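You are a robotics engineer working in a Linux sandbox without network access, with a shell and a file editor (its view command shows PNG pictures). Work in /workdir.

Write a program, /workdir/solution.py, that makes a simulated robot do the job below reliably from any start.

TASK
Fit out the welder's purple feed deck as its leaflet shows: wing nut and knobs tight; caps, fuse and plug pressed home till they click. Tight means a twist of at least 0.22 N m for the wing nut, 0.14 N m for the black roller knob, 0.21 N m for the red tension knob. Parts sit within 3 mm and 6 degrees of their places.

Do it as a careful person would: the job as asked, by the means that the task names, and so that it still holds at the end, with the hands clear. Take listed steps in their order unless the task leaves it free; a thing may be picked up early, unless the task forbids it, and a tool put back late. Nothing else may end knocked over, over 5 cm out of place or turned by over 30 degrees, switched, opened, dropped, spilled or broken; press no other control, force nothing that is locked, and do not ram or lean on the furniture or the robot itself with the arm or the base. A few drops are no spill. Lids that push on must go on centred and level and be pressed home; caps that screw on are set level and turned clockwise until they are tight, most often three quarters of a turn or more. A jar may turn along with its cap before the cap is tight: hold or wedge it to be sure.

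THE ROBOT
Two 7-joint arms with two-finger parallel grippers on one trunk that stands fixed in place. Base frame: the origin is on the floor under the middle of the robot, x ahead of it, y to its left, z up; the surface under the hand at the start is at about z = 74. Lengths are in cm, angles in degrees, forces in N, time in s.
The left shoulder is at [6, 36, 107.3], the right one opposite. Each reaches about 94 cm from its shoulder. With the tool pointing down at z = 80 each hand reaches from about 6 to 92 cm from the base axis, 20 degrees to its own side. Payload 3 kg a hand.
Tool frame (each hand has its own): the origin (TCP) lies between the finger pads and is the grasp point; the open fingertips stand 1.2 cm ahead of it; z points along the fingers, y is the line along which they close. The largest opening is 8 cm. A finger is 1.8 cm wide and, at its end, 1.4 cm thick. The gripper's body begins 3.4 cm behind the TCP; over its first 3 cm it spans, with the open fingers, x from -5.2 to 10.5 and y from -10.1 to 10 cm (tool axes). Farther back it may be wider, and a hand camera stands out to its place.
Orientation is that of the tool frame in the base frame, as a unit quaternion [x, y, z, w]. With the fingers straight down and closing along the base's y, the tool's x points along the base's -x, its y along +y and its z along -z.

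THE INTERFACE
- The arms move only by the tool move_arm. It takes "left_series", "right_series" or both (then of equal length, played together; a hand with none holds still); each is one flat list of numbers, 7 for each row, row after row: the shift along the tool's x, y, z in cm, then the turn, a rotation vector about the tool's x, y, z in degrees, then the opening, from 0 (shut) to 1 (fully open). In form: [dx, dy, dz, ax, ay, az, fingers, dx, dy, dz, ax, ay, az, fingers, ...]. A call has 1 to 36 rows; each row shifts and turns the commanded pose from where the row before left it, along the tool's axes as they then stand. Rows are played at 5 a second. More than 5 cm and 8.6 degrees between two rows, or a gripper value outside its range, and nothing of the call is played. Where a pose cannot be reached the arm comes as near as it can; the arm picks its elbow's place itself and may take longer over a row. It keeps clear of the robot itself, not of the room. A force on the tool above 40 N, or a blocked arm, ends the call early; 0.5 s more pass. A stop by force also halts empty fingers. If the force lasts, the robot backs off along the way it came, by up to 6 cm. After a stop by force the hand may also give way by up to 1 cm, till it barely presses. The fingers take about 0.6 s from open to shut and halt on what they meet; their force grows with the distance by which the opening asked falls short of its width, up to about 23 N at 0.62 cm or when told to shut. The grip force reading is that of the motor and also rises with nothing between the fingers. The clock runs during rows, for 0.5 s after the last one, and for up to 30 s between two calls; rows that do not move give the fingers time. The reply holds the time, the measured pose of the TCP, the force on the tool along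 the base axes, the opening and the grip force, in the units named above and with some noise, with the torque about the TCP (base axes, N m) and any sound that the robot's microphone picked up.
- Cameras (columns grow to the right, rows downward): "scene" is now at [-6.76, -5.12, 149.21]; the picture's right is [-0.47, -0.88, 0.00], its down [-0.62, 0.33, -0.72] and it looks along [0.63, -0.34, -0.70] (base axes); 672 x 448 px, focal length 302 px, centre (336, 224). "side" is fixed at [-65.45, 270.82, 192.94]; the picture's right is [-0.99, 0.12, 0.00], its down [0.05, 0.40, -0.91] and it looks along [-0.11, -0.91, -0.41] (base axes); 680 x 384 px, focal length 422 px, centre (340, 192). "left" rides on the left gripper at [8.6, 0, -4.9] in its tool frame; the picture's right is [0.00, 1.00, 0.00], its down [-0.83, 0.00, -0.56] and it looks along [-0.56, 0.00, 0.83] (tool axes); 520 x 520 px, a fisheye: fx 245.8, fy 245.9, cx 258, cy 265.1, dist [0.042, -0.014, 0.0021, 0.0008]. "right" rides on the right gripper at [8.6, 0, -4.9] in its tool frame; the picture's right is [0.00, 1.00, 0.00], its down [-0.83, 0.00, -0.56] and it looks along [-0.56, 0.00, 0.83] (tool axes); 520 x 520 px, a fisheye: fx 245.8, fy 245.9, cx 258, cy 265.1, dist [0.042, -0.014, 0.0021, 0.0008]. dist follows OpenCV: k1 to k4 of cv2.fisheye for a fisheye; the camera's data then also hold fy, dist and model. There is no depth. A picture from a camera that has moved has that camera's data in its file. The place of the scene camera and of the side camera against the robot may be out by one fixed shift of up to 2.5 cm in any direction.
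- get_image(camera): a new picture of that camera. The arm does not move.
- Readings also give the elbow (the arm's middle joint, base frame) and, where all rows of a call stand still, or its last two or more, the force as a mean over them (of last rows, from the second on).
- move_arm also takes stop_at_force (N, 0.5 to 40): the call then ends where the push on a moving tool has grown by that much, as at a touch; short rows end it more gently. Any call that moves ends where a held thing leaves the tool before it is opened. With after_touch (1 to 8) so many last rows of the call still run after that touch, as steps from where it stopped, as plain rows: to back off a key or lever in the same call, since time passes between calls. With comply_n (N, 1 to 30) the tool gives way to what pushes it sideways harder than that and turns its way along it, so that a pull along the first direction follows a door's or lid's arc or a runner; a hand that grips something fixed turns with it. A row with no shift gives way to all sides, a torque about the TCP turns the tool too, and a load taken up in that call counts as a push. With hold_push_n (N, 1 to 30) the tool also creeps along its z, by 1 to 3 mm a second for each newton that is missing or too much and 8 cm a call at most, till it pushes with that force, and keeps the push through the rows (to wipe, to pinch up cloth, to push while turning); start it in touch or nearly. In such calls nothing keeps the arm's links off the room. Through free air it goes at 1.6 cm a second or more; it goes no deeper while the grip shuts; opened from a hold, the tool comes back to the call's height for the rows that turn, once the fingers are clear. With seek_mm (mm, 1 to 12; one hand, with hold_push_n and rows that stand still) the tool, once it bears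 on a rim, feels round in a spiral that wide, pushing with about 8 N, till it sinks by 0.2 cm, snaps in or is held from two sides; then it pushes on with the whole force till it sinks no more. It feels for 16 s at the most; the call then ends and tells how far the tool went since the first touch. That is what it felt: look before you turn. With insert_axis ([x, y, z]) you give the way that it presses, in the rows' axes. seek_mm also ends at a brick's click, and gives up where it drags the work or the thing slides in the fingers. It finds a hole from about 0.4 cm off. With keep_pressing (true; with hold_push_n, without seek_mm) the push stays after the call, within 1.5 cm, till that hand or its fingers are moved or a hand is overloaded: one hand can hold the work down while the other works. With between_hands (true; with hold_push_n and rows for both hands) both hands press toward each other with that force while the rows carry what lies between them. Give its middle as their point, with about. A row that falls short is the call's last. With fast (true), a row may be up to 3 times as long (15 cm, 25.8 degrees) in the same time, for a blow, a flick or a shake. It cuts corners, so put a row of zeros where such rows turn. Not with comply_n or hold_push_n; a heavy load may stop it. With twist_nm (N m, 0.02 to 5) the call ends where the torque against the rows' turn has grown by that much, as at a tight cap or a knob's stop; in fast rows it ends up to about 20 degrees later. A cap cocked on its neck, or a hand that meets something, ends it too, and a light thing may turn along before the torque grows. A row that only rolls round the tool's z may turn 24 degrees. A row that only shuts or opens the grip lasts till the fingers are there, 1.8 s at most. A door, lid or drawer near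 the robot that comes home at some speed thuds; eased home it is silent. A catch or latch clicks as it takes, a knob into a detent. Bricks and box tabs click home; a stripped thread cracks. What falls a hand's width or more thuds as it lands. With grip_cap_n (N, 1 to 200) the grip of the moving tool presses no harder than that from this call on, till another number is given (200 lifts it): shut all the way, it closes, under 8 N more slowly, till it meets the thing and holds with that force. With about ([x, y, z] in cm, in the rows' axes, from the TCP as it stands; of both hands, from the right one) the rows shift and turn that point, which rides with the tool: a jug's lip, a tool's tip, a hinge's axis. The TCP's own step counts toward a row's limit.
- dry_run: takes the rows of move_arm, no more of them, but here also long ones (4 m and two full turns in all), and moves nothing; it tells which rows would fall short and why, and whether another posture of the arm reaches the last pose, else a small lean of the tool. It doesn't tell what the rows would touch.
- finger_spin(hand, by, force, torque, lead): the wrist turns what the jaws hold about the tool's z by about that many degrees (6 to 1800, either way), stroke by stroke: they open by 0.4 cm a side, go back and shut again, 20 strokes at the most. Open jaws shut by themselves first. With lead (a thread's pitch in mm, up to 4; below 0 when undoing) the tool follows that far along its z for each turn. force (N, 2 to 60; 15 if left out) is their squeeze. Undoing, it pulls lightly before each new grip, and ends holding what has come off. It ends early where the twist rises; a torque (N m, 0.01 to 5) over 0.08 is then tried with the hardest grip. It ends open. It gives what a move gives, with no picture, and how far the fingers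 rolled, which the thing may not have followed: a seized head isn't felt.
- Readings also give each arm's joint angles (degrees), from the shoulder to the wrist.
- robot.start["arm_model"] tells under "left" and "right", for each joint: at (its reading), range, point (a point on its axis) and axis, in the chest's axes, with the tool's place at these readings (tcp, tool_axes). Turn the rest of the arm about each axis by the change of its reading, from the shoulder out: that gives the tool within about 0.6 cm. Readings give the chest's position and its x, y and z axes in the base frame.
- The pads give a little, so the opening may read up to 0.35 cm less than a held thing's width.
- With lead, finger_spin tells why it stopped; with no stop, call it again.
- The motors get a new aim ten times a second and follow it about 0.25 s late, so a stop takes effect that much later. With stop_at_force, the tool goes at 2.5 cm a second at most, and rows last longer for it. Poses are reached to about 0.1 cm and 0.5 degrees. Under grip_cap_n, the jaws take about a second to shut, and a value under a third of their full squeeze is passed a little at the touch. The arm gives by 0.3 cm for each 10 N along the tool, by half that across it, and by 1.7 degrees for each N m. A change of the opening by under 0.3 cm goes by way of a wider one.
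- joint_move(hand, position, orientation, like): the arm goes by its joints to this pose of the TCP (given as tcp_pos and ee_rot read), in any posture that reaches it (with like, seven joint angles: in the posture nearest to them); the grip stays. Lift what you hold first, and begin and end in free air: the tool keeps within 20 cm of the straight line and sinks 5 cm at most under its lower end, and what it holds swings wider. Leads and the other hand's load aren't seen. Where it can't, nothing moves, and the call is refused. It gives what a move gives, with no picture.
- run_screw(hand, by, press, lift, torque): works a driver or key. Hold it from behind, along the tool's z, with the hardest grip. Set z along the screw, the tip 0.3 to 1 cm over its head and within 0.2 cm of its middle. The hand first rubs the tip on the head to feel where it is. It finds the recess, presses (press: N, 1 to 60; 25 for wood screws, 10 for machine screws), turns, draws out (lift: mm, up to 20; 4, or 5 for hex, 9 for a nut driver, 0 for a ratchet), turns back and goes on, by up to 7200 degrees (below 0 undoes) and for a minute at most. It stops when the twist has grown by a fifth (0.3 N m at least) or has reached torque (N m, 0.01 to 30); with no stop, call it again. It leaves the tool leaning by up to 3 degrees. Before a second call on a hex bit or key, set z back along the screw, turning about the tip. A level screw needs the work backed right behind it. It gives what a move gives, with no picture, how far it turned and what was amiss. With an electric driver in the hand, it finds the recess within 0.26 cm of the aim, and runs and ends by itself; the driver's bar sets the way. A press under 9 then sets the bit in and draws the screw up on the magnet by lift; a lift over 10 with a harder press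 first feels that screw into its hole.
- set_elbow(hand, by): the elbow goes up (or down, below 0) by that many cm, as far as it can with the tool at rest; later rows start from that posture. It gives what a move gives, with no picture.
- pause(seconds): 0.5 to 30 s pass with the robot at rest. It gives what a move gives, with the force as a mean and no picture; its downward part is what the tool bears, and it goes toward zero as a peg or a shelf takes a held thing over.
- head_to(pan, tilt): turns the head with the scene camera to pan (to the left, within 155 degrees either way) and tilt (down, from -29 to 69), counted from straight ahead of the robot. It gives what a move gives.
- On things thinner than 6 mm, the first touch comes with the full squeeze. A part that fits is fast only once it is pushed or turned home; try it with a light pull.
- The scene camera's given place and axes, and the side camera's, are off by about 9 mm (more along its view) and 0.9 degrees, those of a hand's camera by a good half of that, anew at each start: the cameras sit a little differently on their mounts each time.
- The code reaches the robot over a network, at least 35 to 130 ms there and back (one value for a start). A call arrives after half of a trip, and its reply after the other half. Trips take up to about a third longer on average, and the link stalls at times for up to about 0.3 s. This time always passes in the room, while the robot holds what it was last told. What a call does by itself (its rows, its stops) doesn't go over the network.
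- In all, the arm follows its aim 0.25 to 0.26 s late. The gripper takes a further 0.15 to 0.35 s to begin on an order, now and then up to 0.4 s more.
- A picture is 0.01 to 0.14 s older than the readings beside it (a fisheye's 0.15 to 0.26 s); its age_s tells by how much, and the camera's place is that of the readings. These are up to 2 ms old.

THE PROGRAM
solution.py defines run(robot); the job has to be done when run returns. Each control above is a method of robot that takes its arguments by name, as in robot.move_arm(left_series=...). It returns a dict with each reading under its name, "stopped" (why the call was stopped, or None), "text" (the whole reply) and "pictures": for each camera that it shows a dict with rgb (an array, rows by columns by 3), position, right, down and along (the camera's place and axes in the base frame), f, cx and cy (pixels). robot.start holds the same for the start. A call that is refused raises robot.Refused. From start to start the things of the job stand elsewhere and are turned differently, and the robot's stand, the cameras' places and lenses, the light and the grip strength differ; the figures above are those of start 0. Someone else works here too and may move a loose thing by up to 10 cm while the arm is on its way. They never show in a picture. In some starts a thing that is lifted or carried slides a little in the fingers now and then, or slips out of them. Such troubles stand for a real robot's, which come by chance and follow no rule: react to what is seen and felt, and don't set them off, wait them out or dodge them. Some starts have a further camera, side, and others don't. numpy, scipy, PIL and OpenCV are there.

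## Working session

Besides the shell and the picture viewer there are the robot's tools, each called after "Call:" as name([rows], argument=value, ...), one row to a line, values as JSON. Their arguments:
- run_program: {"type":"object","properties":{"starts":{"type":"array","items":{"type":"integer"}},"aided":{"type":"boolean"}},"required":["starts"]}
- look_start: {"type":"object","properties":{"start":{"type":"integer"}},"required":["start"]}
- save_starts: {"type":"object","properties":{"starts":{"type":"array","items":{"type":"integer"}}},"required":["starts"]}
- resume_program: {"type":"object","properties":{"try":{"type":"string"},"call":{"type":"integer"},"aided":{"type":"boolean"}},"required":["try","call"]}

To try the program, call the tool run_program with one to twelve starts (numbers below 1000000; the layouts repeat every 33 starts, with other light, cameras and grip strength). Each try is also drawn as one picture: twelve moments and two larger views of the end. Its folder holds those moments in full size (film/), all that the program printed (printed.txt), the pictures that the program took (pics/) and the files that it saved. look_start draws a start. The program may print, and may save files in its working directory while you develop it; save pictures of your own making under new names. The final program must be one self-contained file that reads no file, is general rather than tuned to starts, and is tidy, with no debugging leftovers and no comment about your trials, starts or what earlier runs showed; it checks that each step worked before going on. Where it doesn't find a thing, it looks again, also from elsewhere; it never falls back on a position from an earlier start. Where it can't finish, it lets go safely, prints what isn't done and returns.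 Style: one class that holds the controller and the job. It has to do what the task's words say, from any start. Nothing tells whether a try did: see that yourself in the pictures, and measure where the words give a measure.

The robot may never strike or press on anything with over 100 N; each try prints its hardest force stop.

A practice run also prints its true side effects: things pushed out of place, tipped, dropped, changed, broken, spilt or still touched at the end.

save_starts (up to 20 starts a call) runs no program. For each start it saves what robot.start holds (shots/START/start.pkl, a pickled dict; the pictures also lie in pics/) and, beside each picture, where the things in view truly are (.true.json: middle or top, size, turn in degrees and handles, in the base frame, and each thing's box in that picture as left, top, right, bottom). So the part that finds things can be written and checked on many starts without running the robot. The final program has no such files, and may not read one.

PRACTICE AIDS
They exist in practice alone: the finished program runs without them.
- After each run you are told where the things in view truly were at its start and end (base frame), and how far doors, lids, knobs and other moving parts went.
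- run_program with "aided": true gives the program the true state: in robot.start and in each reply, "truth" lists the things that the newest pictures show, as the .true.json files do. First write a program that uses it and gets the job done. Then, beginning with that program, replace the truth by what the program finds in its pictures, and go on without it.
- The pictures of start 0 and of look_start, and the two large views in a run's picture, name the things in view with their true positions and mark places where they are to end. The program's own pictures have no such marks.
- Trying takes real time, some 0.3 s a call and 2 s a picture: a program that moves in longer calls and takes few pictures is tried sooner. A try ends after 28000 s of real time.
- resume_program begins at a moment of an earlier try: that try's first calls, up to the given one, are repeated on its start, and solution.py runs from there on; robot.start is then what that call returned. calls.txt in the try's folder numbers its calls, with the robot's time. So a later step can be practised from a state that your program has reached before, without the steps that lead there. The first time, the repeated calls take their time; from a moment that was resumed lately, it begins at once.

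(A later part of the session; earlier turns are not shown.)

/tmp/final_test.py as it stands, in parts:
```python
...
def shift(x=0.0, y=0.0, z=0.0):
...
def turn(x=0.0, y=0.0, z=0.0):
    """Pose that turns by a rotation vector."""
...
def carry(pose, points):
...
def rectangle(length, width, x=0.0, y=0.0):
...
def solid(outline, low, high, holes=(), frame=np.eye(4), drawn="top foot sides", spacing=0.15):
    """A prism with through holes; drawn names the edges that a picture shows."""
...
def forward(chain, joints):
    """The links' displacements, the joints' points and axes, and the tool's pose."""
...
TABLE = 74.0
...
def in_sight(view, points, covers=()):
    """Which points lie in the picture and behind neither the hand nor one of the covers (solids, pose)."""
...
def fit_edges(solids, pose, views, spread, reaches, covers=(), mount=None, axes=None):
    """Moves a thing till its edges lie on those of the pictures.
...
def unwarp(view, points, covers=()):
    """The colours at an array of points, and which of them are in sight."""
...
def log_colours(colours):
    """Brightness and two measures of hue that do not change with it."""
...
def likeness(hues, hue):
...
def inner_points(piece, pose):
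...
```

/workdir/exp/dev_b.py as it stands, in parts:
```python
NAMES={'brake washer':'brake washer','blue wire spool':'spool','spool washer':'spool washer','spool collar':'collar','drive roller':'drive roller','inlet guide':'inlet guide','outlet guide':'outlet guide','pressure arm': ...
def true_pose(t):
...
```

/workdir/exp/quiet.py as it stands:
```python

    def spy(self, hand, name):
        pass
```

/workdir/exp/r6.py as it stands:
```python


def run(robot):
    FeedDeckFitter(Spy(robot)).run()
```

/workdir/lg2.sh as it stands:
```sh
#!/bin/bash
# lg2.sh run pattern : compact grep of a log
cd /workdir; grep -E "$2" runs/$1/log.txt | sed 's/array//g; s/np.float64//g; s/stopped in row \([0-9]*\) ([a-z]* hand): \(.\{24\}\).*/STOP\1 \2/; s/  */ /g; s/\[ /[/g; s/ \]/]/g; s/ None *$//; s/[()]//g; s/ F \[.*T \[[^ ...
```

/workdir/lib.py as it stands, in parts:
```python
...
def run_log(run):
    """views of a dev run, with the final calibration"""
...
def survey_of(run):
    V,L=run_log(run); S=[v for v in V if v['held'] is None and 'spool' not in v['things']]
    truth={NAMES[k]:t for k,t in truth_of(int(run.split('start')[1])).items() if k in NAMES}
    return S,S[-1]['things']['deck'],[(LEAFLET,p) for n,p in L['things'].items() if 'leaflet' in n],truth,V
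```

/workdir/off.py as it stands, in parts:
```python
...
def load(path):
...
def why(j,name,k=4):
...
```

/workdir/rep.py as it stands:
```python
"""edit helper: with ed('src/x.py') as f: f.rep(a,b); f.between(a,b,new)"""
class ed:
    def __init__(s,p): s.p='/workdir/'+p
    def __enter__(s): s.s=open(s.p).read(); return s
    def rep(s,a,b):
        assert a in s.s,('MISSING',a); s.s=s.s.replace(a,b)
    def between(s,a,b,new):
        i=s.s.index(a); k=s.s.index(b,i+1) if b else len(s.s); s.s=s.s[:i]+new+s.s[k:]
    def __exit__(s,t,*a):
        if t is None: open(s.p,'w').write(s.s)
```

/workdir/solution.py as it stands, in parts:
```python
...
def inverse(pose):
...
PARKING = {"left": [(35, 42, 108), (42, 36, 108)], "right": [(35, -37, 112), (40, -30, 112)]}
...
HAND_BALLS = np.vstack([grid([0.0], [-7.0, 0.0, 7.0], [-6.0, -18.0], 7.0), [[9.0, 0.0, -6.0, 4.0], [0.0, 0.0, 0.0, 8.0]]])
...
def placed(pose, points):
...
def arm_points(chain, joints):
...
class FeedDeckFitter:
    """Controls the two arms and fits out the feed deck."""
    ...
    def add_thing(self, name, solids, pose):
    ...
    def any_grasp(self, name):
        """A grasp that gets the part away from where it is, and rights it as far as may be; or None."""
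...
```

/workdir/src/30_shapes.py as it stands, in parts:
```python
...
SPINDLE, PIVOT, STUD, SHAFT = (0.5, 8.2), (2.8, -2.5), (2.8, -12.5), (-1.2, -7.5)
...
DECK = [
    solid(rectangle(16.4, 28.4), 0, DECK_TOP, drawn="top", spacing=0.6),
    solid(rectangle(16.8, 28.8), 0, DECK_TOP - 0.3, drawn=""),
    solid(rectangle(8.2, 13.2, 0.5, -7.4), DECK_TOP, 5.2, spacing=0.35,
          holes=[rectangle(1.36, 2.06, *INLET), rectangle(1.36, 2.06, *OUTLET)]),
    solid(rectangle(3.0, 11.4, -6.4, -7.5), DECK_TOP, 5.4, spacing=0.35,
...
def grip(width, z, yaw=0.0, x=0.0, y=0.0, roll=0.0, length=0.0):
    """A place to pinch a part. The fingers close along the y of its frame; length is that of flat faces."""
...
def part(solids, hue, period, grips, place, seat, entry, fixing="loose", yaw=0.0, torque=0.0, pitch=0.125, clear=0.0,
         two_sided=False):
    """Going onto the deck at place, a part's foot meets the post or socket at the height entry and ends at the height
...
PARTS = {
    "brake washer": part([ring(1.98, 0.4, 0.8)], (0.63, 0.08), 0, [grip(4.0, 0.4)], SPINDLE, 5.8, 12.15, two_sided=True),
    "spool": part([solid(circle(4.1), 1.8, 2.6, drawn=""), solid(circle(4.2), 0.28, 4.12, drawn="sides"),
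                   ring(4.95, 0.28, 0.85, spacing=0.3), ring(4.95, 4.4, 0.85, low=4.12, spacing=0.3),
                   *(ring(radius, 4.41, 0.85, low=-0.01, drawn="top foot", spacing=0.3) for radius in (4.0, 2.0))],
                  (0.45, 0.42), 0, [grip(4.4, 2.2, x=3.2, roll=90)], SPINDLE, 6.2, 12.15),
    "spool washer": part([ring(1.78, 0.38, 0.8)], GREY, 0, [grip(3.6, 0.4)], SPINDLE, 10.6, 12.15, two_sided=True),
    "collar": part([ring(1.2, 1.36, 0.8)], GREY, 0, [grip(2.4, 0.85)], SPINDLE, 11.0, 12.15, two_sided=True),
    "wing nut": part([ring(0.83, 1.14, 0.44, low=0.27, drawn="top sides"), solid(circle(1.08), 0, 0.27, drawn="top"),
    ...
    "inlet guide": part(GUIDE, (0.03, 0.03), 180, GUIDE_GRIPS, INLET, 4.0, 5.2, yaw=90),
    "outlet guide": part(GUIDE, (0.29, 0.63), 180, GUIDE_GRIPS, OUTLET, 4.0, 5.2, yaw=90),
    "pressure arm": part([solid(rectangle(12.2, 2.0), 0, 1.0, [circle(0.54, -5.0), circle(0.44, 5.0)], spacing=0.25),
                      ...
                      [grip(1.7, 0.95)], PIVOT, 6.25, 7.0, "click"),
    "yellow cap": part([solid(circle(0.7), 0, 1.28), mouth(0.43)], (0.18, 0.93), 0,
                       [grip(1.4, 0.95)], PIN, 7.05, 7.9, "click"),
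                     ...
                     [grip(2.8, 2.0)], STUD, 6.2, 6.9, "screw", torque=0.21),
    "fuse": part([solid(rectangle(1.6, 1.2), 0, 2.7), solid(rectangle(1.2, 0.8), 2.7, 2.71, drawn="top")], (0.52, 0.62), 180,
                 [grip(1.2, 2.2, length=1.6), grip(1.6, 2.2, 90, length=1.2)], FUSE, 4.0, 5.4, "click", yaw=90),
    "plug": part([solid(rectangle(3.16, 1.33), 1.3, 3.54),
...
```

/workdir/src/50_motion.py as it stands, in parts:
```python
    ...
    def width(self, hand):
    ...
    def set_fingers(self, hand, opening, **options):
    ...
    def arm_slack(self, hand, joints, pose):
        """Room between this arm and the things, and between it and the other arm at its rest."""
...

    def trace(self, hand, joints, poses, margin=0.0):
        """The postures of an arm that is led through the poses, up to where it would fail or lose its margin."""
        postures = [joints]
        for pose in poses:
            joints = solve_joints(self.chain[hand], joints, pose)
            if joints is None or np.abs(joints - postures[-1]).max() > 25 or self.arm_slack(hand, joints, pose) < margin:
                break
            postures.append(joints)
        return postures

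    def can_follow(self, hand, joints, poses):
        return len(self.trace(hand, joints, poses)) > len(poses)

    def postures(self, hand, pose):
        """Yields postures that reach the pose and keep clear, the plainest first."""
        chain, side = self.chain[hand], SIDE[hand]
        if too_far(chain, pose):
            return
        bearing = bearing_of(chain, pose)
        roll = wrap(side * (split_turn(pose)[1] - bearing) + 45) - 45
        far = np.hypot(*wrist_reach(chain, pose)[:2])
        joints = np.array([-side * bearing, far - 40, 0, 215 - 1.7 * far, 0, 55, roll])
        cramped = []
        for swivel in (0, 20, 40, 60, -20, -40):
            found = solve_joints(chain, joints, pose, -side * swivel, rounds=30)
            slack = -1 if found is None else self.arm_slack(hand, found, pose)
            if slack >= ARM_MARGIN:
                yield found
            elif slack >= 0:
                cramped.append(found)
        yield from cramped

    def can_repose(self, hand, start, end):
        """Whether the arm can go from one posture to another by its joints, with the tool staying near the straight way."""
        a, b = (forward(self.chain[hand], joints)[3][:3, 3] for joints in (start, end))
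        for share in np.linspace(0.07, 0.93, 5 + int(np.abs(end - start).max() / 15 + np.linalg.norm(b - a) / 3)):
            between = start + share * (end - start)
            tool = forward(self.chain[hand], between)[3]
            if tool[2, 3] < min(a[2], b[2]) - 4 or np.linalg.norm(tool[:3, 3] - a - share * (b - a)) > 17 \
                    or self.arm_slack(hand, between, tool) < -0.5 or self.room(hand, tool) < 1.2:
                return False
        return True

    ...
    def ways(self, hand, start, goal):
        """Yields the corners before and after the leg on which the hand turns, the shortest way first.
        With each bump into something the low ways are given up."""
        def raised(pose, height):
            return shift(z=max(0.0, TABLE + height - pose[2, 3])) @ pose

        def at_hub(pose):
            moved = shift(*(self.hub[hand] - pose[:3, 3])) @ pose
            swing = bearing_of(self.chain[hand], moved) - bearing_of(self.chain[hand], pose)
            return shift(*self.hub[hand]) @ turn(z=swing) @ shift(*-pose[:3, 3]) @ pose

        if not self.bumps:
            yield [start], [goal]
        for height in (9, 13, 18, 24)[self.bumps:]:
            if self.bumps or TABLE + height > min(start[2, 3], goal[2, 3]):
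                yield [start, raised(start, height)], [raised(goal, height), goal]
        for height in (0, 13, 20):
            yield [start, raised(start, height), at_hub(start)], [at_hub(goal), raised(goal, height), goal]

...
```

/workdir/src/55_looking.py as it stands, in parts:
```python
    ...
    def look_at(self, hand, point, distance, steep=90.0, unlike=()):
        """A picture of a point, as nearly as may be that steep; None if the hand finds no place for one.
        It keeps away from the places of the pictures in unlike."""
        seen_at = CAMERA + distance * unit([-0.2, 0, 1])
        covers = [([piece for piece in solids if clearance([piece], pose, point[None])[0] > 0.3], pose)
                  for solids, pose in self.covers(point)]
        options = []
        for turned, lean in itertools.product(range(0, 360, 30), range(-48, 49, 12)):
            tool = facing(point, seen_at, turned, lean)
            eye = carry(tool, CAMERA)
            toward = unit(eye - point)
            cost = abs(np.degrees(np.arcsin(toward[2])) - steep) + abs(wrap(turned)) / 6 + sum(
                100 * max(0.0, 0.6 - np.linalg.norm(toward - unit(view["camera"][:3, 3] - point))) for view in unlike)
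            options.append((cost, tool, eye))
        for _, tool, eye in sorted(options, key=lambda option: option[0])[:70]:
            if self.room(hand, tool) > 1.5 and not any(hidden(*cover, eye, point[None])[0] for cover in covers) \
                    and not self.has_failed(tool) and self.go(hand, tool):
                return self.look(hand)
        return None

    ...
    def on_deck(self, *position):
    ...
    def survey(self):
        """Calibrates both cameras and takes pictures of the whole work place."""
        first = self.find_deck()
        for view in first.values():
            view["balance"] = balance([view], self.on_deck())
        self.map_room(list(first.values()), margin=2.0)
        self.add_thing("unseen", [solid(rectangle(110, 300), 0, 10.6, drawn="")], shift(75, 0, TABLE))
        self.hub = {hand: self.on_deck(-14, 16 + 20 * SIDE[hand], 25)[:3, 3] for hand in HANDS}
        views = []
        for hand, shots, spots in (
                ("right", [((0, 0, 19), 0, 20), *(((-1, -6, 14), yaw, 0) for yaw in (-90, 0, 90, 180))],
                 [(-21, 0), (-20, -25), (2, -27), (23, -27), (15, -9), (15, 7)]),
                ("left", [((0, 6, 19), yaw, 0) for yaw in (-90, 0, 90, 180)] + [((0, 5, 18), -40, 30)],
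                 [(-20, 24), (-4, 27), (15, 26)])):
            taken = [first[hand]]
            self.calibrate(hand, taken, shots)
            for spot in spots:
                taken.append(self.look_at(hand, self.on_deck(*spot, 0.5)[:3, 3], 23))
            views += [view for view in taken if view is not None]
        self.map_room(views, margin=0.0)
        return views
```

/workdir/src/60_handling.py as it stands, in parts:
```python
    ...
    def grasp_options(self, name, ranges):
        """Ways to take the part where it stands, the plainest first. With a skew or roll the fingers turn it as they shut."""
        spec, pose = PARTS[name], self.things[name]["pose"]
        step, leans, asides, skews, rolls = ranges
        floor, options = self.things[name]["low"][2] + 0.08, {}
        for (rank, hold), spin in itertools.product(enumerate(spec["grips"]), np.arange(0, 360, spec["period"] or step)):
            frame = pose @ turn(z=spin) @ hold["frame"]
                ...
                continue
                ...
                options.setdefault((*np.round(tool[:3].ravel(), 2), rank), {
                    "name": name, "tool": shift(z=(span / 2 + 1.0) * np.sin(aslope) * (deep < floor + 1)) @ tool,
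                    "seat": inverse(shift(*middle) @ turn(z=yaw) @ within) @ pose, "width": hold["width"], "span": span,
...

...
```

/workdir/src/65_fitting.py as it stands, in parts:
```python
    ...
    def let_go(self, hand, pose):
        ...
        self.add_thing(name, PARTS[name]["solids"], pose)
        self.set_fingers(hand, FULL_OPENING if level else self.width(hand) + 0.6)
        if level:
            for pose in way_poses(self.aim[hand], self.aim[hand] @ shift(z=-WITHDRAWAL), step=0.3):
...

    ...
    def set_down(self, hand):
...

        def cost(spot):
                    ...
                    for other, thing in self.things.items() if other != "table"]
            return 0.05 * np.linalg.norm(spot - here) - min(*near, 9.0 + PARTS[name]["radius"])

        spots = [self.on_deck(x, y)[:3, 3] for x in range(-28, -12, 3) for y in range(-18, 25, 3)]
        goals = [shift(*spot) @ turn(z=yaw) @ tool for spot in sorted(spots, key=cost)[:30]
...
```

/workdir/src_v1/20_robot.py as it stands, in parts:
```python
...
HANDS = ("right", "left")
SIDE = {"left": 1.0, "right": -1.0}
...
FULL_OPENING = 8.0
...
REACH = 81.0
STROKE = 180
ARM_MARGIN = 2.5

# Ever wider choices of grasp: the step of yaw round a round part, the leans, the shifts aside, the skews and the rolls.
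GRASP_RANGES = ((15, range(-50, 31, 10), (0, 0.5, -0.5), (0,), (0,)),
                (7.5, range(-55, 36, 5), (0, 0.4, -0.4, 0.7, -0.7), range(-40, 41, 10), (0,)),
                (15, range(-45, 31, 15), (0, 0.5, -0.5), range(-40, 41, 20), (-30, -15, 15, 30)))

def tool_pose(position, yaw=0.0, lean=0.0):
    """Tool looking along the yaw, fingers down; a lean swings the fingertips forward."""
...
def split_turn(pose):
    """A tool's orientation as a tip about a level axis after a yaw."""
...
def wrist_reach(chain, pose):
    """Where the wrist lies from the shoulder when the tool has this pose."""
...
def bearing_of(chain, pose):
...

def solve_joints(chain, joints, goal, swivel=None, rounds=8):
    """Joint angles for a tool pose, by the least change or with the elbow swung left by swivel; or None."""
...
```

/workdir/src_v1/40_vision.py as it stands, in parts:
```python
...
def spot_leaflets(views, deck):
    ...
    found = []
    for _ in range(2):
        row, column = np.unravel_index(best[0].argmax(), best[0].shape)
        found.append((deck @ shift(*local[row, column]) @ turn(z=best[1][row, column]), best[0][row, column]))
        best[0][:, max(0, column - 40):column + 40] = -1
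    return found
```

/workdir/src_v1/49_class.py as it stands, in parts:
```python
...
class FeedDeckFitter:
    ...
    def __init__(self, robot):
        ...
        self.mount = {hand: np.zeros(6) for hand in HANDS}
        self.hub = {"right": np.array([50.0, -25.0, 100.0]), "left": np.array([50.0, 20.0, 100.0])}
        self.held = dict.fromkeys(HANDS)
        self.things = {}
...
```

View /workdir/v/a.png

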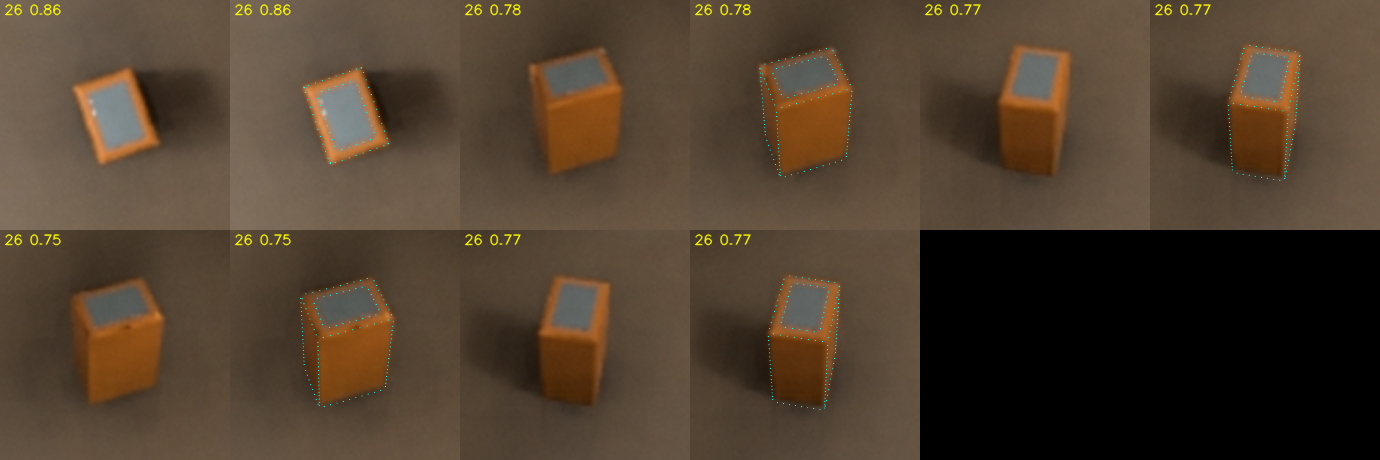

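```bash
cd /workdir && python3 - <<'EOF'
from rep import ed
with ed('src/30_shapes.py') as f:
    f.rep('''    "fuse": part([solid(rectangle(1.6, 1.2), 0, 2.7), solid(rectangle(1.2, 0.8), 2.7, 2.71, drawn="top")], (0.52, 0.62), 180,
''','''    "fuse": part([solid(rectangle(1.6, 1.2), 0, 1.6, drawn=""), solid(rectangle(1.6, 1.2), 0, 2.7),
                  solid(rectangle(1.2, 0.8), 2.7, 2.71, drawn="top")], (0.58, 0.82), 180,
''')
    f.rep('[grip(2.4, 0.85)], SPINDLE, 11.0','[grip(2.4, 1.05)], SPINDLE, 11.0')
EOF
cat > t49.py <<'EOF'
from lib import *
BACK={v:k for k,v in NAMES.items()}
R={n:[] for n in PARTS}
for d in sorted(glob.glob('data/0*')):
    run=os.path.basename(d); V,L=run_log(run)
    for v in V:
        if not v['truth'] or v['balance'] is None or not v['things'] or 'deck' not in v['things']: continue
        for n,spec in PARTS.items():
            t=v['truth'].get(BACK[n])
            if not t or t['tilt']>3 and n!='spool' or v['held'] and v['held']['name']==n: continue
            p=true_pose(t); dist=np.linalg.norm(v['camera'][:3,3]-p[:3,3])
            if dist>28 or t['foot_top_z'][0]>75.5: continue
            P=inner_points(spec['solids'][0],p)
            if not in_sight(v,P,[(DECK,v['things']['deck'])]).all(): continue
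            if np.random.rand()>.35: continue
            p,sh=fit_edges(spec['solids'],p,[v],[.15,.15,0,0,0,1],(3,2,1.5))
            if sh<.55: continue
            col,seen=unwarp(v,inner_points(spec['solids'][0],p)); R[n].append((run,dist,log_colours(col)[:,1:]-v['balance'][0]))
pickle.dump(R,open('data/hues.pkl','wb'))
for n,rows in R.items():
    if not rows: continue
    h=PARTS[n]['hue']; sc=lambda h:np.array([likeness(r[2],np.float32(h)).mean() for r in rows])
    cand=[h+[a,b] for a in np.arange(-.2,.21,.02) for b in np.arange(-.2,.21,.02)]
    best=max(cand,key=lambda c:np.minimum(sc(c),.65).mean())
    D=np.array([r[1] for r in rows]); s=sc(h); b=sc(best)
    print(f'{n:14}',len(rows),h,'near %.2f far %.2f p10 %.2f'%(s[D<17].mean(),s[D>=17].mean(),np.percentile(s,10)),'| best',np.round(best,2),'near %.2f far %.2f p10 %.2f'%(b[D<17].mean(),b[D>=17].mean(),np.percentile(b,10)))
EOF
timeout 560 python3 t49.py
```

```text
brake washer   26 [0.63 0.08] near 0.75 far 0.99 p10 0.71 | best [0.65 0.08] near 0.76 far 0.99 p10 0.72
spool          53 [0.45 0.42] near 0.87 far 0.54 p10 0.27 | best [0.43 0.42] near 0.87 far 0.54 p10 0.27
spool washer   87 [ 0.01 -0.01] near 0.90 far 0.82 p10 0.67 | best [-0.01 -0.05] near 0.88 far 0.92 p10 0.70
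collar         56 [ 0.01 -0.01] near 0.77 far 0.82 p10 0.66 | best [0.03 0.05] near 0.87 far 0.84 p10 0.77
wing nut       74 [ 0.01 -0.01] near 0.81 far 0.82 p10 0.66 | best [ 0.03 -0.03] near 0.82 far 0.84 p10 0.70
drive roller   59 [ 0.01 -0.01] near 0.89 far 0.87 p10 0.78 | best [-0.01 -0.01] near 0.87 far 0.85 p10 0.76
black knob     43 [ 0.01 -0.01] near 0.75 far 0.77 p10 0.70 | best [ 0.03 -0.01] near 0.77 far 0.77 p10 0.68
inlet guide    70 [0.03 0.03] near 0.92 far 0.86 p10 0.73 | best [0.03 0.03] near 0.92 far 0.86 p10 0.73
outlet guide   81 [0.29 0.63] near 0.71 far 0.78 p10 0.56 | best [0.27 0.73] near 0.80 far 0.78 p10 0.62
pressure arm   72 [ 0.01 -0.01] near 0.78 far 0.86 p10 0.71 | best [ 0.01 -0.01] near 0.78 far 0.86 p10 0.71
idler bearing  108 [ 0.01 -0.01] near 0.86 far 0.86 p10 0.76 | best [ 0.03 -0.01] near 0.85 far 0.84 p10 0.72
green cap      87 [-0.5   0.47] near 0.72 far 0.73 p10 0.63 | best [-0.52  0.47] near 0.76 far 0.76 p10 0.68
yellow cap     137 [0.18 0.93] near 0.55 far 0.63 p10 0.42 | best [0.22 1.09] near 0.75 far 0.77 p10 0.56
red knob       104 [0.97 0.11] near 0.86 far 0.86 p10 0.76 | best [0.91 0.13] near 0.82 far 0.81 p10 0.71
fuse           103 [0.58 0.82] near 0.54 far 0.63 p10 0.44 | best [0.64 0.94] near 0.71 far 0.76 p10 0.59
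plug           99 [-0.67  0.  ] near 0.79 far 0.79 p10 0.66 | best [-0.69 -0.  ] near 0.81 far 0.81 p10 0.70
```

```bash
cd /workdir && python3 - <<'EOF'
from rep import ed
with ed('src/30_shapes.py') as f:
    f.rep('(0.58, 0.82), 180','(0.62, 0.92), 180')
    f.rep('(0.29, 0.63)','(0.28, 0.7)')
    f.rep('(0.18, 0.93)','(0.21, 1.05)')
EOF
grep -c REFUSED runs/03*/log.txt runs/029*/log.txt; grep -h REFUSED runs/031*/log.txt | sed 's/  */ /g' | cut -c1-170 | head -24; grep -ih "refus" runs/031_start27/calls.txt runs/031_start27/printed.txt | head -5
./build.sh exp/quiet.py exp/dev.py exp/r6.py; python3 - <<'EOF'
from off import *
j=load('runs/031_start26/ck_surveyed.pkl'); c=j.chain['right']; print(c['range'].T); print(c['points'])
for a in (40,60,90,120,140,150,155,160,165,170):
    P=forward(c,[0,0,0,a,0,0,0])[1]; print(a,round(np.linalg.norm(P[4]-P[0]),1),end='; ')
EOF
```

```text
runs/031_start0/log.txt:16
runs/031_start1/log.txt:34
runs/031_start26/log.txt:1
runs/031_start27/log.txt:43
runs/031_start28/log.txt:0
runs/031_start30/log.txt:1
runs/031_start31/log.txt:0
runs/031_start32/log.txt:28
runs/029_start20/log.txt:0
runs/029_start21/log.txt:0
runs/029_start22/log.txt:0
runs/029_start23/log.txt:0
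runs/029_start24/log.txt:0
runs/029_start25/log.txt:0
[929] 1458.5 REFUSED joint_move [-93.1 -40.8 122.8 151.4 104.2 3.2 -15.3] [-110.64 -32.55 117.21 138.76 -158.56 -8.18 -135.61]
[930] 1458.5 REFUSED joint_move [-93.1 -40.8 122.8 151.4 104.2 3.2 -15.3] [-110.64 -32.55 117.21 138.76 -158.56 -8.18 -135.61]
[932] 1461.1 REFUSED joint_move [-82.4 -37.5 112.5 157.7 85.2 1.7 22.1] [ 2.2 -1.81 -5.1 157.53 -94.54 20.85 -202.73]
[975] 1544.5 REFUSED joint_move [ 0. -0.3 -4.2 153. -156.1 10.8 -164.8] [-84.92 -23.31 98.28 152.97 157.38 10.93 -91.22]
[976] 1544.5 REFUSED joint_move [ 0. -0.3 -4.2 153. -156.1 10.8 -164.8] [-85.09 -23.01 98.24 152.89 157.87 10.8 -92.04]
[977] 1544.5 REFUSED joint_move [ 0. -0.3 -4.2 153. -156.1 10.8 -164.8] [-84.92 -23.31 98.28 152.97 157.38 10.93 -91.22]
[979] 1546.2 REFUSED joint_move [ -4.8 -8.9 -3.3 154. -144.7 3.4 -179.9] [-62.08 -19.1 75.2 153.13 148.76 2.47 -86.21]
[980] 1546.2 REFUSED joint_move [ -4.8 -8.9 -3.3 154. -144.7 3.4 -179.9] [-63.27 -26.65 81.18 156.85 133.18 7.57 -62.97]
[981] 1546.2 REFUSED joint_move [ -4.8 -8.9 -3.3 154. -144.7 3.4 -179.9] [-63.5 -30.72 82.97 158.36 128.42 10.64 -55.1 ]
[982] 1546.2 REFUSED joint_move [ -4.8 -8.9 -3.3 154. -144.7 3.4 -179.9] [-63.67 -36.6 84.87 160.09 123.89 15.28 -46.64]
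[983] 1546.2 REFUSED joint_move [ -4.8 -8.9 -3.3 154. -144.7 3.4 -179.9] [-63.7 -42.99 86.46 161.55 120.93 20.48 -39.78]
[1027] 1624.7 REFUSED joint_move [-94.8 -39.3 124.1 150.4 108.4 1.3 -20.8] [-109.79 -33.04 116.66 138.87 -157.78 -8.03 -136.31]
[1028] 1624.7 REFUSED joint_move [-94.8 -39.3 124.1 150.4 108.4 1.3 -20.8] [-109.79 -33.04 116.66 138.87 -157.78 -8.03 -136.31]
[1030] 1627.3 REFUSED joint_move [-82.5 -37.7 112.7 157.3 87.2 1.7 19.7] [ 2.42 -1.79 -4.92 157.5 -94.95 21.28 -202.37]
[1074] 1711.8 REFUSED joint_move [ 46.1 23.4 -44.8 159.7 -9.2 -9.2 -120.4] [ -1.28 16.28 -10.19 148.27 -91.14 7.84 -55.62]
[1174] 1863.6 REFUSED joint_move [ -9.7 6. -1.2 165.4 -16.9 -15.7 6.3] [ 1.22 8.45 4.78 145.64 123.48 -3.69 -118.36]
[780] 1311.1 REFUSED joint_move [-74.1 -25.7 113.7 148.5 125.1 2.4 -78.3] [-80.57 -20.84 101.22 166.56 -21.75 -20.32 48.65]
[782] 1312.6 REFUSED joint_move [-66.2 -8.4 105. 148.6 117.4 -12.5 -79.7] [ 22.21 -7.62 -12.39 157.56 -90.33 6.43 97.89]
[784] 1316.1 REFUSED joint_move [-77.8 -22.7 115.8 139.6 145.9 -15.1 -42.8] [ -43.03 -12.89 59.78 157.59 -81.74 8.39 -199.18]
[785] 1316.1 REFUSED joint_move [-77.8 -22.7 115.8 139.6 145.9 -15.1 -42.8] [ -43.03 -12.89 59.78 157.59 -81.74 8.39 -199.18]
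[787] 1319.1 REFUSED joint_move [-49.5 -15.8 86.2 139.8 144.6 -22.2 -28.9] [ 10.51 -20.82 7.01 161.98 -67.15 17.02 -199.58]
[788] 1319.1 REFUSED joint_move [-49.5 -15.8 86.2 139.8 144.6 -22.2 -28.9] [ 13.01 -20.68 4.52 161.82 -68.23 17.8 -198.9 ]
[789] 1319.1 REFUSED joint_move [-49.5 -15.8 86.2 139.8 144.6 -22.2 -28.9] [ 10.51 -20.82 7.01 161.98 -67.15 17.02 -199.58]
[791] 1320.8 REFUSED joint_move [-63.3 -14. 98.8 134.6 143.5 -24.5 -28.9] [ 18.28 -16.84 -0.03 157.31 -68.4 20.2 -198.44]
[[-164.  -99. -164.    6. -164.  -33. -209.]
 [ 164.   99.  164.  174.  164.  179.  119.]]
[[  5.98 -36.   107.32]
 [  5.98 -36.   107.32]
 [  5.98 -36.   138.92]
 [ 14.23 -36.   138.92]
 [  5.99 -36.01 177.33]
 [  5.99 -36.01 177.33]
 [ -2.81 -36.   188.03]]
40 71.5; 60 69.0; 90 61.4; 120 49.6; 140 40.0; 150 34.7; 155 32.0; 160 29.2; 165 26.4; 170 23.5; 
```

```bash
cd /workdir && python3 - <<'EOF'
from rep import ed
with ed('src/20_robot.py') as f:
    f.rep('''ARM_MARGIN = 2.5
''','''ARM_MARGIN = 2.5
EASY_JOINTS = np.array([[-120, -95, -120, 30, -105, 10, -360], [120, 95, 120, 160, 105, 175, 360]])
''')
    f.rep('''def solve_joints(''','''def strain(joints):
    """By how many degrees a posture lies outside those in which the arm follows its rows without swinging its elbow."""
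    return max(0.0, (EASY_JOINTS[0] - joints).max(), (joints - EASY_JOINTS[1]).max())


def solve_joints(''')
    f.rep('(-30, -15, 15, 30)))','(-30, -22, -15, 15, 22, 30)))')
with ed('src/49_class.py') as f:
    f.rep('''        self.hub = {"right": np.array([50.0, -25.0, 100.0]), "left": np.array([50.0, 20.0, 100.0])}
''','')
with ed('src/55_looking.py') as f:
    f.rep('''        self.hub = {hand: self.on_deck(-14, 16 + 20 * SIDE[hand], 25)[:3, 3] for hand in HANDS}
''','')
    f.rep('''            options.append((cost, tool, eye))
''','''            reach = np.linalg.norm(wrist_reach(self.chain[hand], tool))
            if 30 < reach < REACH:
                options.append((cost + 2 * max(0.0, abs(reach - 56) - 16), tool, eye))
''')
with ed('src/50_motion.py') as f:
    f.between('    def trace(','    def can_follow','''    def trace(self, hand, joints, poses, margin=0.0):
        """The postures of an arm that is led through the poses, up to where it would fail, be strained more or lose its margin."""
        postures = [joints]
        for pose in poses:
            joints = solve_joints(self.chain[hand], joints, pose)
            if joints is None or np.abs(joints - postures[-1]).max() > 25 or strain(joints) > strain(postures[0]) + 4:
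                break
            slack = self.arm_slack(hand, joints, pose)
            if slack < margin:
                break
            postures.append(joints)
            margin = max(margin, min(slack - 0.3, 0.0))
        return postures

''')
    f.rep('''            slack = -1 if found is None else self.arm_slack(hand, found, pose)''','''            slack = -1 if found is None or strain(found) else self.arm_slack(hand, found, pose)''')
    f.rep('''        a, b = (forward(self.chain[hand], joints)[3][:3, 3] for joints in (start, end))
''','''        first, last = (forward(self.chain[hand], joints)[3] for joints in (start, end))
        a, b, least = first[:3, 3], last[:3, 3], min(-0.5, self.arm_slack(hand, start, first))
''')
    f.rep('self.arm_slack(hand, between, tool) < -0.5 or','self.arm_slack(hand, between, tool) < least or')
    f.between('        def at_hub(pose):','        if not self.bumps:','''        def at_ease(pose):
            chain, bearing = self.chain[hand], bearing_of(self.chain[hand], pose)
            inward = np.clip(bearing, *sorted((-8 * SIDE[hand], -50 * SIDE[hand])))
            place = carry(shift(*chain["points"][0][:2], TABLE) @ turn(z=inward), [48, 0, 25])
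            return tool_pose(place, split_turn(pose)[1] + inward - bearing)

''')
    f.rep('at_hub','at_ease')
with ed('src/60_handling.py') as f:
    f.rep('''"tool": shift(z=(span / 2 + 1.0) * np.sin(aslope) * (deep < floor + 1)) @ tool,''','''"tool": shift(z=bool(roll) * max(0.0, floor - tips + (span / 2 + 1.7) * np.sin(aslope))) @ tool,''')
with ed('src/65_fitting.py') as f:
    f.rep('''        self.set_fingers(hand, FULL_OPENING if level else self.width(hand) + 0.6)
''','''        for _ in range(2):
            self.set_fingers(hand, FULL_OPENING if level else self.width(hand) + 0.6)
            if self.width(hand) < self.opening[hand] + 0.2:
                break
''')
    f.rep('''            return 0.05 * np.linalg.norm(spot - here) - min(*near, 9.0 + PARTS[name]["radius"])''','''            reach = np.hypot(*(spot - self.chain["right"]["points"][0])[:2])
            return 0.05 * np.linalg.norm(spot - here) + 0.25 * abs(reach - 55) - min(*near, 9.0 + PARTS[name]["radius"])''')
    f.rep('for y in range(-18, 25, 3)]','for y in range(-18, 34, 3)]')
EOF
cat offj.py; ./build.sh exp/quiet.py exp/dev.py exp/r6.py; ls runs | tr '\n' ' '; ls data/*/found.pkl
```

```text
"""offline job object with survey views"""
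from lib import *
import lib,types
src=''.join(open(f).read() for f in sorted(glob.glob('/workdir/src/[4-8]*.py')) if f>'/workdir/src/49')
exec(compile(src,'cls','exec'),lib.__dict__); FeedDeckFitter=lib.FeedDeckFitter
np.set_printoptions(precision=2)
def job(run,level=0):
    V,deck,leaf,T,A=survey_of(run); d=(glob.glob(f'/workdir/data/{run}')+glob.glob(f'/workdir/runs/{run}'))[0]
    j=FeedDeckFitter.__new__(FeedDeckFitter); n,keep,j.state,_=pickle.load(open(d+'/ck_surveyed.pkl','rb')); j.__dict__.update(keep); j.relief=None
    wall=j.things['wall']; j.things={}; j.add_thing('deck',DECK,deck); j.add_thing("table", [solid(rectangle(110, 300), -5, 0, drawn="")], shift(75, 0, TABLE)); j.add_thing("unseen", [solid(rectangle(110, 300), 0, 10.6, drawn="")], shift(75, 0, TABLE))
    j.add_thing('wall',[solid(rectangle(20, 300, 10), -TABLE, 150, drawn="")],wall['pose'])
    for i,l in enumerate(leaf): j.add_thing(f'leaflet {i}',*l)
    j.lines=[]
    def note(*w,level=0,**k):
        j.lines.append(w)
        if level<=j.level: print(*[f'{x:.2f}' if isinstance(x,float) else x for x in w])
    j.level=level; j.note=note; j.T=T
    j.true_miss=lambda n,p:(np.array(T[n]['centre'])-carry(p,PARTS[n]['middle']))
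    return j,V,A
002_start1 004_start0 005_start1 006_start1 007_start1 008_start1 009_start0 009_start3 010_start2 010_start7 011_start2 011_start31 012_start5 013_start5 014_start5 015_start5 016_start5 017_start13 017_start16 017_start5 018_start13 018_start18 018_start2 018_start29 019_start0 019_start1 019_start10 019_start11 019_start12 019_start3 019_start4 019_start5 019_start6 019_start7 019_start8 019_start9 020_start13 021_start13 022_start13 023_start13 024_start13 025_start13 026_start13 027_start14 027_start15 027_start16 027_start17 027_start19 027_start5 028_start0 028_start1 028_start2 029_start20 029_start21 029_start22 029_start23 029_start24 029_start25 030_start24 031_start0 031_start1 031_start26 031_start27 031_start28 031_start30 031_start31 031_start32 data/027_start14/found.pkl
data/027_start15/found.pkl
data/027_start16/found.pkl
data/027_start17/found.pkl
data/027_start19/found.pkl
data/027_start5/found.pkl
data/029_start22/found.pkl
data/029_start23/found.pkl
data/029_start24/found.pkl
```

```bash
cd /workdir && R1="027_start14 027_start15 027_start16 027_start17 027_start19 027_start5 029_start20 029_start21 029_start22 029_start23"; R2="029_start24 029_start25 031_start0 031_start1 031_start26 031_start27 031_start28 031_start30 031_start31 031_start32"; export OMP_NUM_THREADS=1; (timeout 560 python3 t35.py -1 $R1 > /tmp/a1.txt 2>&1 &) ; timeout 560 python3 t35.py -1 $R2 > /tmp/a2.txt 2>&1; sleep 5; cat /tmp/a1.txt /tmp/a2.txt | sed 's/array//g; s/np.float64//g; s/  */ /g' | cut -c1-330
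```

```text
027_start14 16s missing [] low {} off {} [((0.8476190476190476), ([ -7.5 , -31.01, 0.01]))]
027_start15 15s missing [] low {} off {} [((0.898109243697479), ([ -7.48, -31.02, 0.01]))]
027_start16 17s missing [] low {} off {} [((0.8355663824604141), ([ -7.48, -31.01, -0.02]))]
027_start17 18s missing [] low {'fuse': 0.65} off {} [((0.8301282051282052), ([ -7.5 , -31.03, -0.01]))]
027_start19 16s missing [] low {'spool': 0.64} off {} [((0.8358050847457628), ([ -7.49, -31.01, -0. ]))]
027_start5 15s missing [] low {'yellow cap': 0.66, 'green cap': 0.58} off {} [((0.8263736263736263), ([ -7.51, -31.01, 0. ]))]
029_start20 14s missing [] low {} off {} [((0.8616024973985432), ([ -7.49, -31.02, 0. ]))]
029_start21 18s missing [] low {} off {} [((0.8052230685527747), ([ -7.53, -31.02, 0.02]))]
029_start22 18s missing [] low {'spool': 0.63, 'yellow cap': 0.66, 'outlet guide': 0.67} off {} [((0.8158192090395481), ([ -7.5 , -31.04, -0.02]))]
029_start23 19s missing [] low {'spool': 0.66} off {} [((0.8778135048231511), ([ -7.52, -31.03, -0.01]))]
029_start24 21s missing [] low {'fuse': 0.65} off {} [((0.8128400435255713), ([ -7.48, -31.03, -0.01]))]
029_start25 15s missing [] low {} off {} [((0.8693790149892934), ([ -7.5 , -31. , 0.01]))]
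031_start0 79s missing ['brake washer', 'spool', 'drive roller', 'inlet guide', 'pressure arm', 'idler bearing', 'green cap'] low {'spool': 0.23, 'yellow cap': 0.68, 'outlet guide': 0.54, 'brake washer': 0.3, 'green cap': 0.13, 'pressure arm': 0.27, 'inlet guide': 0.36, 'spool washer': 0.66, 'drive roller': 0.27, 'black knob': 0
031_start1 13s missing [] low {} off {} [((0.8987764182424917), ([ -7.5 , -30.99, 0.01]))]
031_start26 15s missing [] low {'spool': 0.66} off {} [((0.9193381592554292), ([ -7.48, -31.02, 0.01]))]
031_start27 21s missing ['brake washer'] low {'yellow cap': 0.61, 'brake washer': 0.28} off {'spool': ([ 0.13, -0.23, -0.05]), 'brake washer': ([-27.17, -23.7 , 1.3 ])} [((0.8485499462943072), ([ -7.49, -31.01, -0.01]))]
031_start28 18s missing ['brake washer'] low {'brake washer': 0.28} off {'brake washer': ([-21.55, -19.36, 1.3 ])} [((0.8729977116704806), ([ -7.48, -31.01, 0. ]))]
031_start30 23s missing ['brake washer', 'spool', 'collar'] low {'spool': 0.19, 'outlet guide': 0.65, 'brake washer': 0.32, 'green cap': 0.63, 'wing nut': 0.67, 'collar': 0.48} off {'spool': ([-0.27, 3.63, -0.05]), 'brake washer': ([-27.1 , -23.54, 1.3 ]), 'collar': ([ 1.17, -22.1 , 0.02])} [((0.788659793814433), ([ -7.48, -31.0
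031_start31 20s missing [] low {'idler bearing': 0.67} off {} [((0.8037190082644629), ([ -7.48, -31.02, -0.01]))]
031_start32 13s missing [] low {} off {} [((0.855072463768116), ([ -7.52, -31.03, -0.01]))]
```

```bash
cd /workdir && python3 - <<'EOF'
from rep import ed
with ed('lib.py') as f:
    f.rep("S=[v for v in V if v['held'] is None and 'spool' not in v['things']]","S=list(itertools.takewhile(lambda v:v['held'] is None and 'spool' not in v['things'],V))")
EOF
export OMP_NUM_THREADS=1; python3 t35.py -1 031_start0 031_start27 031_start28 031_start30 | sed 's/array//g; s/np.float64//g; s/  */ /g' | cut -c1-230
R1="027_start14 027_start15 027_start16 027_start17 027_start19 027_start5 029_start20 029_start21 029_start22 029_start23"; R2="029_start24 029_start25 031_start0 031_start1 031_start26 031_start27 031_start28 031_start30 031_start31 031_start32";  timeout 480 python3 t15.py $R1 > /tmp/a1.txt 2>&1 & timeout 480 python3 t15.py $R2 > /tmp/a2.txt 2>&1; wait; cat /tmp/a1.txt /tmp/a2.txt
```

```text
031_start0 13s missing [] low {} off {} [((0.7922077922077922), ([ -7.47, -31.01, 0.01]))]
031_start27 13s missing [] low {'yellow cap': 0.61} off {} [((0.8485499462943072), ([ -7.49, -31.01, -0.01]))]
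031_start28 11s missing [] low {} off {} [((0.8729977116704806), ([ -7.48, -31.01, 0. ]))]
031_start30 14s missing [] low {'outlet guide': 0.65, 'green cap': 0.63} off {} [((0.788659793814433), ([ -7.48, -31.02, 0.01]))]
14 bra:r-10/2.8(9s) spo:r/3.9(3s) spo:r/0.5 win:l*-50t inl:r*-50 out:r*10 idl:r/0.2 gre:r-10 fus:r/0.1 21
15 bra:r-10/2.8(7s) spo:r/3.9 spo:r/0.5 out:r*20 idl:r/0.2 fus:r-20/0.1 18
16 bra:r-10/2.8(10s) spo:l/3.9(3s) spo:r/0.5 win:l*-10 idl:r10 gre:r20 fus:r20/0.1 21
17 bra:r-10/2.8(8s) spo:l/3.9(3s) spo:r/0.5 idl:r/0.2 gre:r20 fus:r/0.1 19
19 bra:r-10/2.8(9s) spo:l/3.9 spo:r/0.3 col:r20 win:l inl:r*10 idl:r/0.2 fus:r*s 23
5 bra:r-10/2.8(9s) spo:r/3.9(3s) spo:r/0.5 inl:l*-20(5s) out:r30t idl:r/0.2 fus:r*30 25
20 bra:r-20t/3.1(10s) spo:l/3.9(4s) spo:r/0.5 pre:r20 idl:r/0.2 fus:r/0.1 plu:r-40 24
21 bra:r-20t/2.6(13s) spo:l/3.9(5s) spo:r/0.5 dri:r30 idl:r*35t fus:r20/0.1 30
22 bra:r-20/2.6(12s) spo:l/3.9(4s) spo:r/0.5(4s) col:r10 inl:r-30/0.4 pre:r*st(4s) idl:r/0.2 fus:r/0.1 31
23 bra:r-10/2.8(9s) spo:r/3.9(4s) spo:r/0.5(4s) win:r* idl:r30/0.2 fus:r/0.1 23
24 bra:r-10/2.8(9s) spo:l/3.9 spo:r/0.3 idl:r/0.2 fus:r/0.1 18
25 bra:r-10/2.8(7s) spo:r/3.9 spo:r/0.5 win:r*-20t idl:r/0.2 fus:r/0.1 17
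0 bra:r-10/2.8(11s) spo:r/3.9(3s) spo:r/0.5 idl:r/0.2 red:r*10t fus:r*20st plu:r-50 25
1 bra:r-10/2.8(9s) spo:l/3.9 spo:r/0.5 bla:r*30 idl:r/0.2 fus:r20/0.1 plu:r10 20
26 bra:r-10/2.8(8s) spo:r/3.9(3s) spo:r/0.5 bla:r*20 inl:r20/0.7 idl:r/0.2 yel:r*-15st(3s) red:r*-10 fus:r/0.1 26
27 bra:r-10/2.8(10s) spo:r/3.9(4s) spo:r/0.5 bla:r*30t idl:r/0.2 fus:r-10/0.1 plu:r*20st 24
28 bra:r-20t/2.6(11s) spo:l/3.9 spo:r/0.5 win:r*10 pre:rt/1.0 idl:r/0.2 fus:r-30t/0.1 23
30 bra:r-10/2.8(12s) spo:r/3.9(5s) spo:r/0.5(3s) win:r*30t inl:r*20 out:r*20t idl:r/0.2 fus:r/0.1 29
31 bra:r-10/2.8(12s) spo:l/3.9(5s) spo:r/0.5(4s) idl:NONE[-15.84 -37.35] fus:r*20st 41
32 bra:r-10/2.8(9s) spo:r/3.9(4s) spo:r/0.5 win:r*-20t out:r* idl:r/0.2 gre:r10 fus:r/0.1 19
```

```bash
cd /workdir && ./lg2.sh 031_start31 "idler" | head; cat > t50.py <<'EOF'
from off import *
import solution as S
j=FeedDeckFitter.__new__(FeedDeckFitter); j.__dict__.update(pickle.load(open(f'data/{sys.argv[1]}/found.pkl','rb'))); j.spurned=[]; name=sys.argv[2]
for h in HANDS:
    q=next(j.postures(h,tool_pose(PARKING[h][0]))); j.resting[h]=np.vstack([arm_points(j.chain[h],q),placed(tool_pose(PARKING[h][0]),HAND_BALLS)])
for n,spec in PARTS.items():
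    if n==name: break
    j.add_thing(n,spec['solids'],j.on_deck()@spec['seat'])
why(j,name); print((inverse(j.on_deck())@j.things[name]['pose'])[:3,3],(inverse(j.on_deck())@j.things['wall']['pose'])[:3,3])
S.EASY_JOINTS[:]=[[-360],[360]]
g=j.any_grasp(name); print(g and (g['hand'],g['lean'],split_turn(g['tool']),list(j.postures(g['hand'],g['tool'])),list(j.postures(g['hand'],shift(z=4)@g['tool']))))
EOF
python3 t50.py 031_start31 "idler bearing"
```

```text
[69] 113.0 FOUND idler bearing 0.67 [0.03, 0.04, 0.], 0
[69] 113.0 FOUND idler bearing 0.67 [0.03, 0.04, 0.], 0
idler bearing [-15.84 -37.35] 0 deck [ 64.71 -20.99] 7152 free 0
  -0.01 lean 35 yaw -105 turns False ['right'] {'table': np.float64(0.2), 'wall': np.float64(-0.01), 'idler bearing': np.float64(0.25)}
  -0.08 lean 35 yaw -75 turns False ['right'] {'table': np.float64(0.2), 'wall': np.float64(-0.01), 'red knob': np.float64(-0.08), 'idler bearing': np.float64(0.25)}
  -0.10 lean 30 yaw -113 turns True [] {'table': np.float64(0.24), 'wall': np.float64(-0.1)}
  -0.13 lean 30 yaw -90 turns False ['right'] {'table': np.float64(0.2), 'wall': np.float64(-0.08), 'red knob': np.float64(-0.13), 'idler bearing': np.float64(0.26)}
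  -0.13 lean 30 yaw -111 turns True [] {'table': np.float64(0.23), 'wall': np.float64(-0.13)}
  -0.13 lean 35 yaw -98 turns False ['right'] {'table': np.float64(0.2), 'wall': np.float64(0.25), 'red knob': np.float64(-0.13), 'idler bearing': np.float64(0.26)}
[-15.82 -37.36  -0.01] [ -5.  -38.9   0. ]
None
```

```bash
cd /workdir && for r in 26 27 28 30 31 32 0 1; do echo "-- $r"; W=150 ./lg2.sh 031_start$r "FAILURE"; done; du -sh runs data; df -h /workdir | tail -1
```

```text
-- 26
[805] 1348.2 FAILURE yellow cap the troubles do not end [33.97, -23.07, 0.01], 163.0, 0
[810] 1365.7 FAILURE red knob the troubles do not end [-23.54, -11.32, 0.01], -69.0, 0
[938] 1581.7 FAILURE fuse the fuse is not to be found [8.78, -30.09, 0.01], 49.0, 0
[1032] 1761.7 FAILURE plug the troubles do not end [-12.73, -13.01, 0.01], 44.0, 90
-- 27
[1265] 2039.4 FAILURE yellow cap the yellow cap is not to be found [-18.8 , -0.01, -0.31], 44.0, 90
[1466] 2337.5 FAILURE fuse the troubles do not end [-17.89, -8.41, 5.79], -17.0, 34
[1636] 2654.6 FAILURE plug the plug is not to be found [26.75, -32.54, -0.01], -61.0, 90
-- 28
[694] 1080.1 FAILURE outlet guide the troubles do not end [-8.12, -17.57, 0.], 81.0, 90
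-- 30
[467] 776.8 FAILURE wing nut the troubles do not end [22.29, 18.69, -0.79], 15.0, 117
-- 31
[532] 941.4 FAILURE wing nut the wing nut is not to be found [-10.42, 7.28, -0.81], -72.0, 117
[842] 1426.8 FAILURE black knob the black knob is not to be found [1.59, -9.91, 5.19], -152.0, 0
[1626] 2375.3 FAILURE pressure arm the troubles do not end [2.49, -7.51, 7.19], -84.0, 2
[1846] 2752.8 FAILURE fuse the fuse is not to be found [-18.11, -9.02, -0.01], -3.0, 0
-- 32
[611] 1071.3 FAILURE inlet guide the troubles do not end [-28.05, -2.98, -0.01], -90.0, 0
[1088] 1885.5 FAILURE yellow cap the yellow cap is not to be found [5.21, -36.52, -0.11], -55.0, 90
[1568] 2676.1 FAILURE fuse the fuse is not to be found [-19.07, -14.99, -0.01], -45.0, 0
-- 0
[252] 474.4 FAILURE spool the spool is not to be found [-4.11, 19.08, -0.49], -86.0, 79
[1286] 2051.4 FAILURE fuse the fuse is not to be found [-19.12, -8.91, 0.01], -45.0, 0
-- 1
[246] 431.8 FAILURE brake washer the brake washer is not to be found [-4.15, 26.68, 0.01], -62.0, 135
1.4G	runs
982M	data
/dev/vda        252G  4.8G   77G   6% /
```

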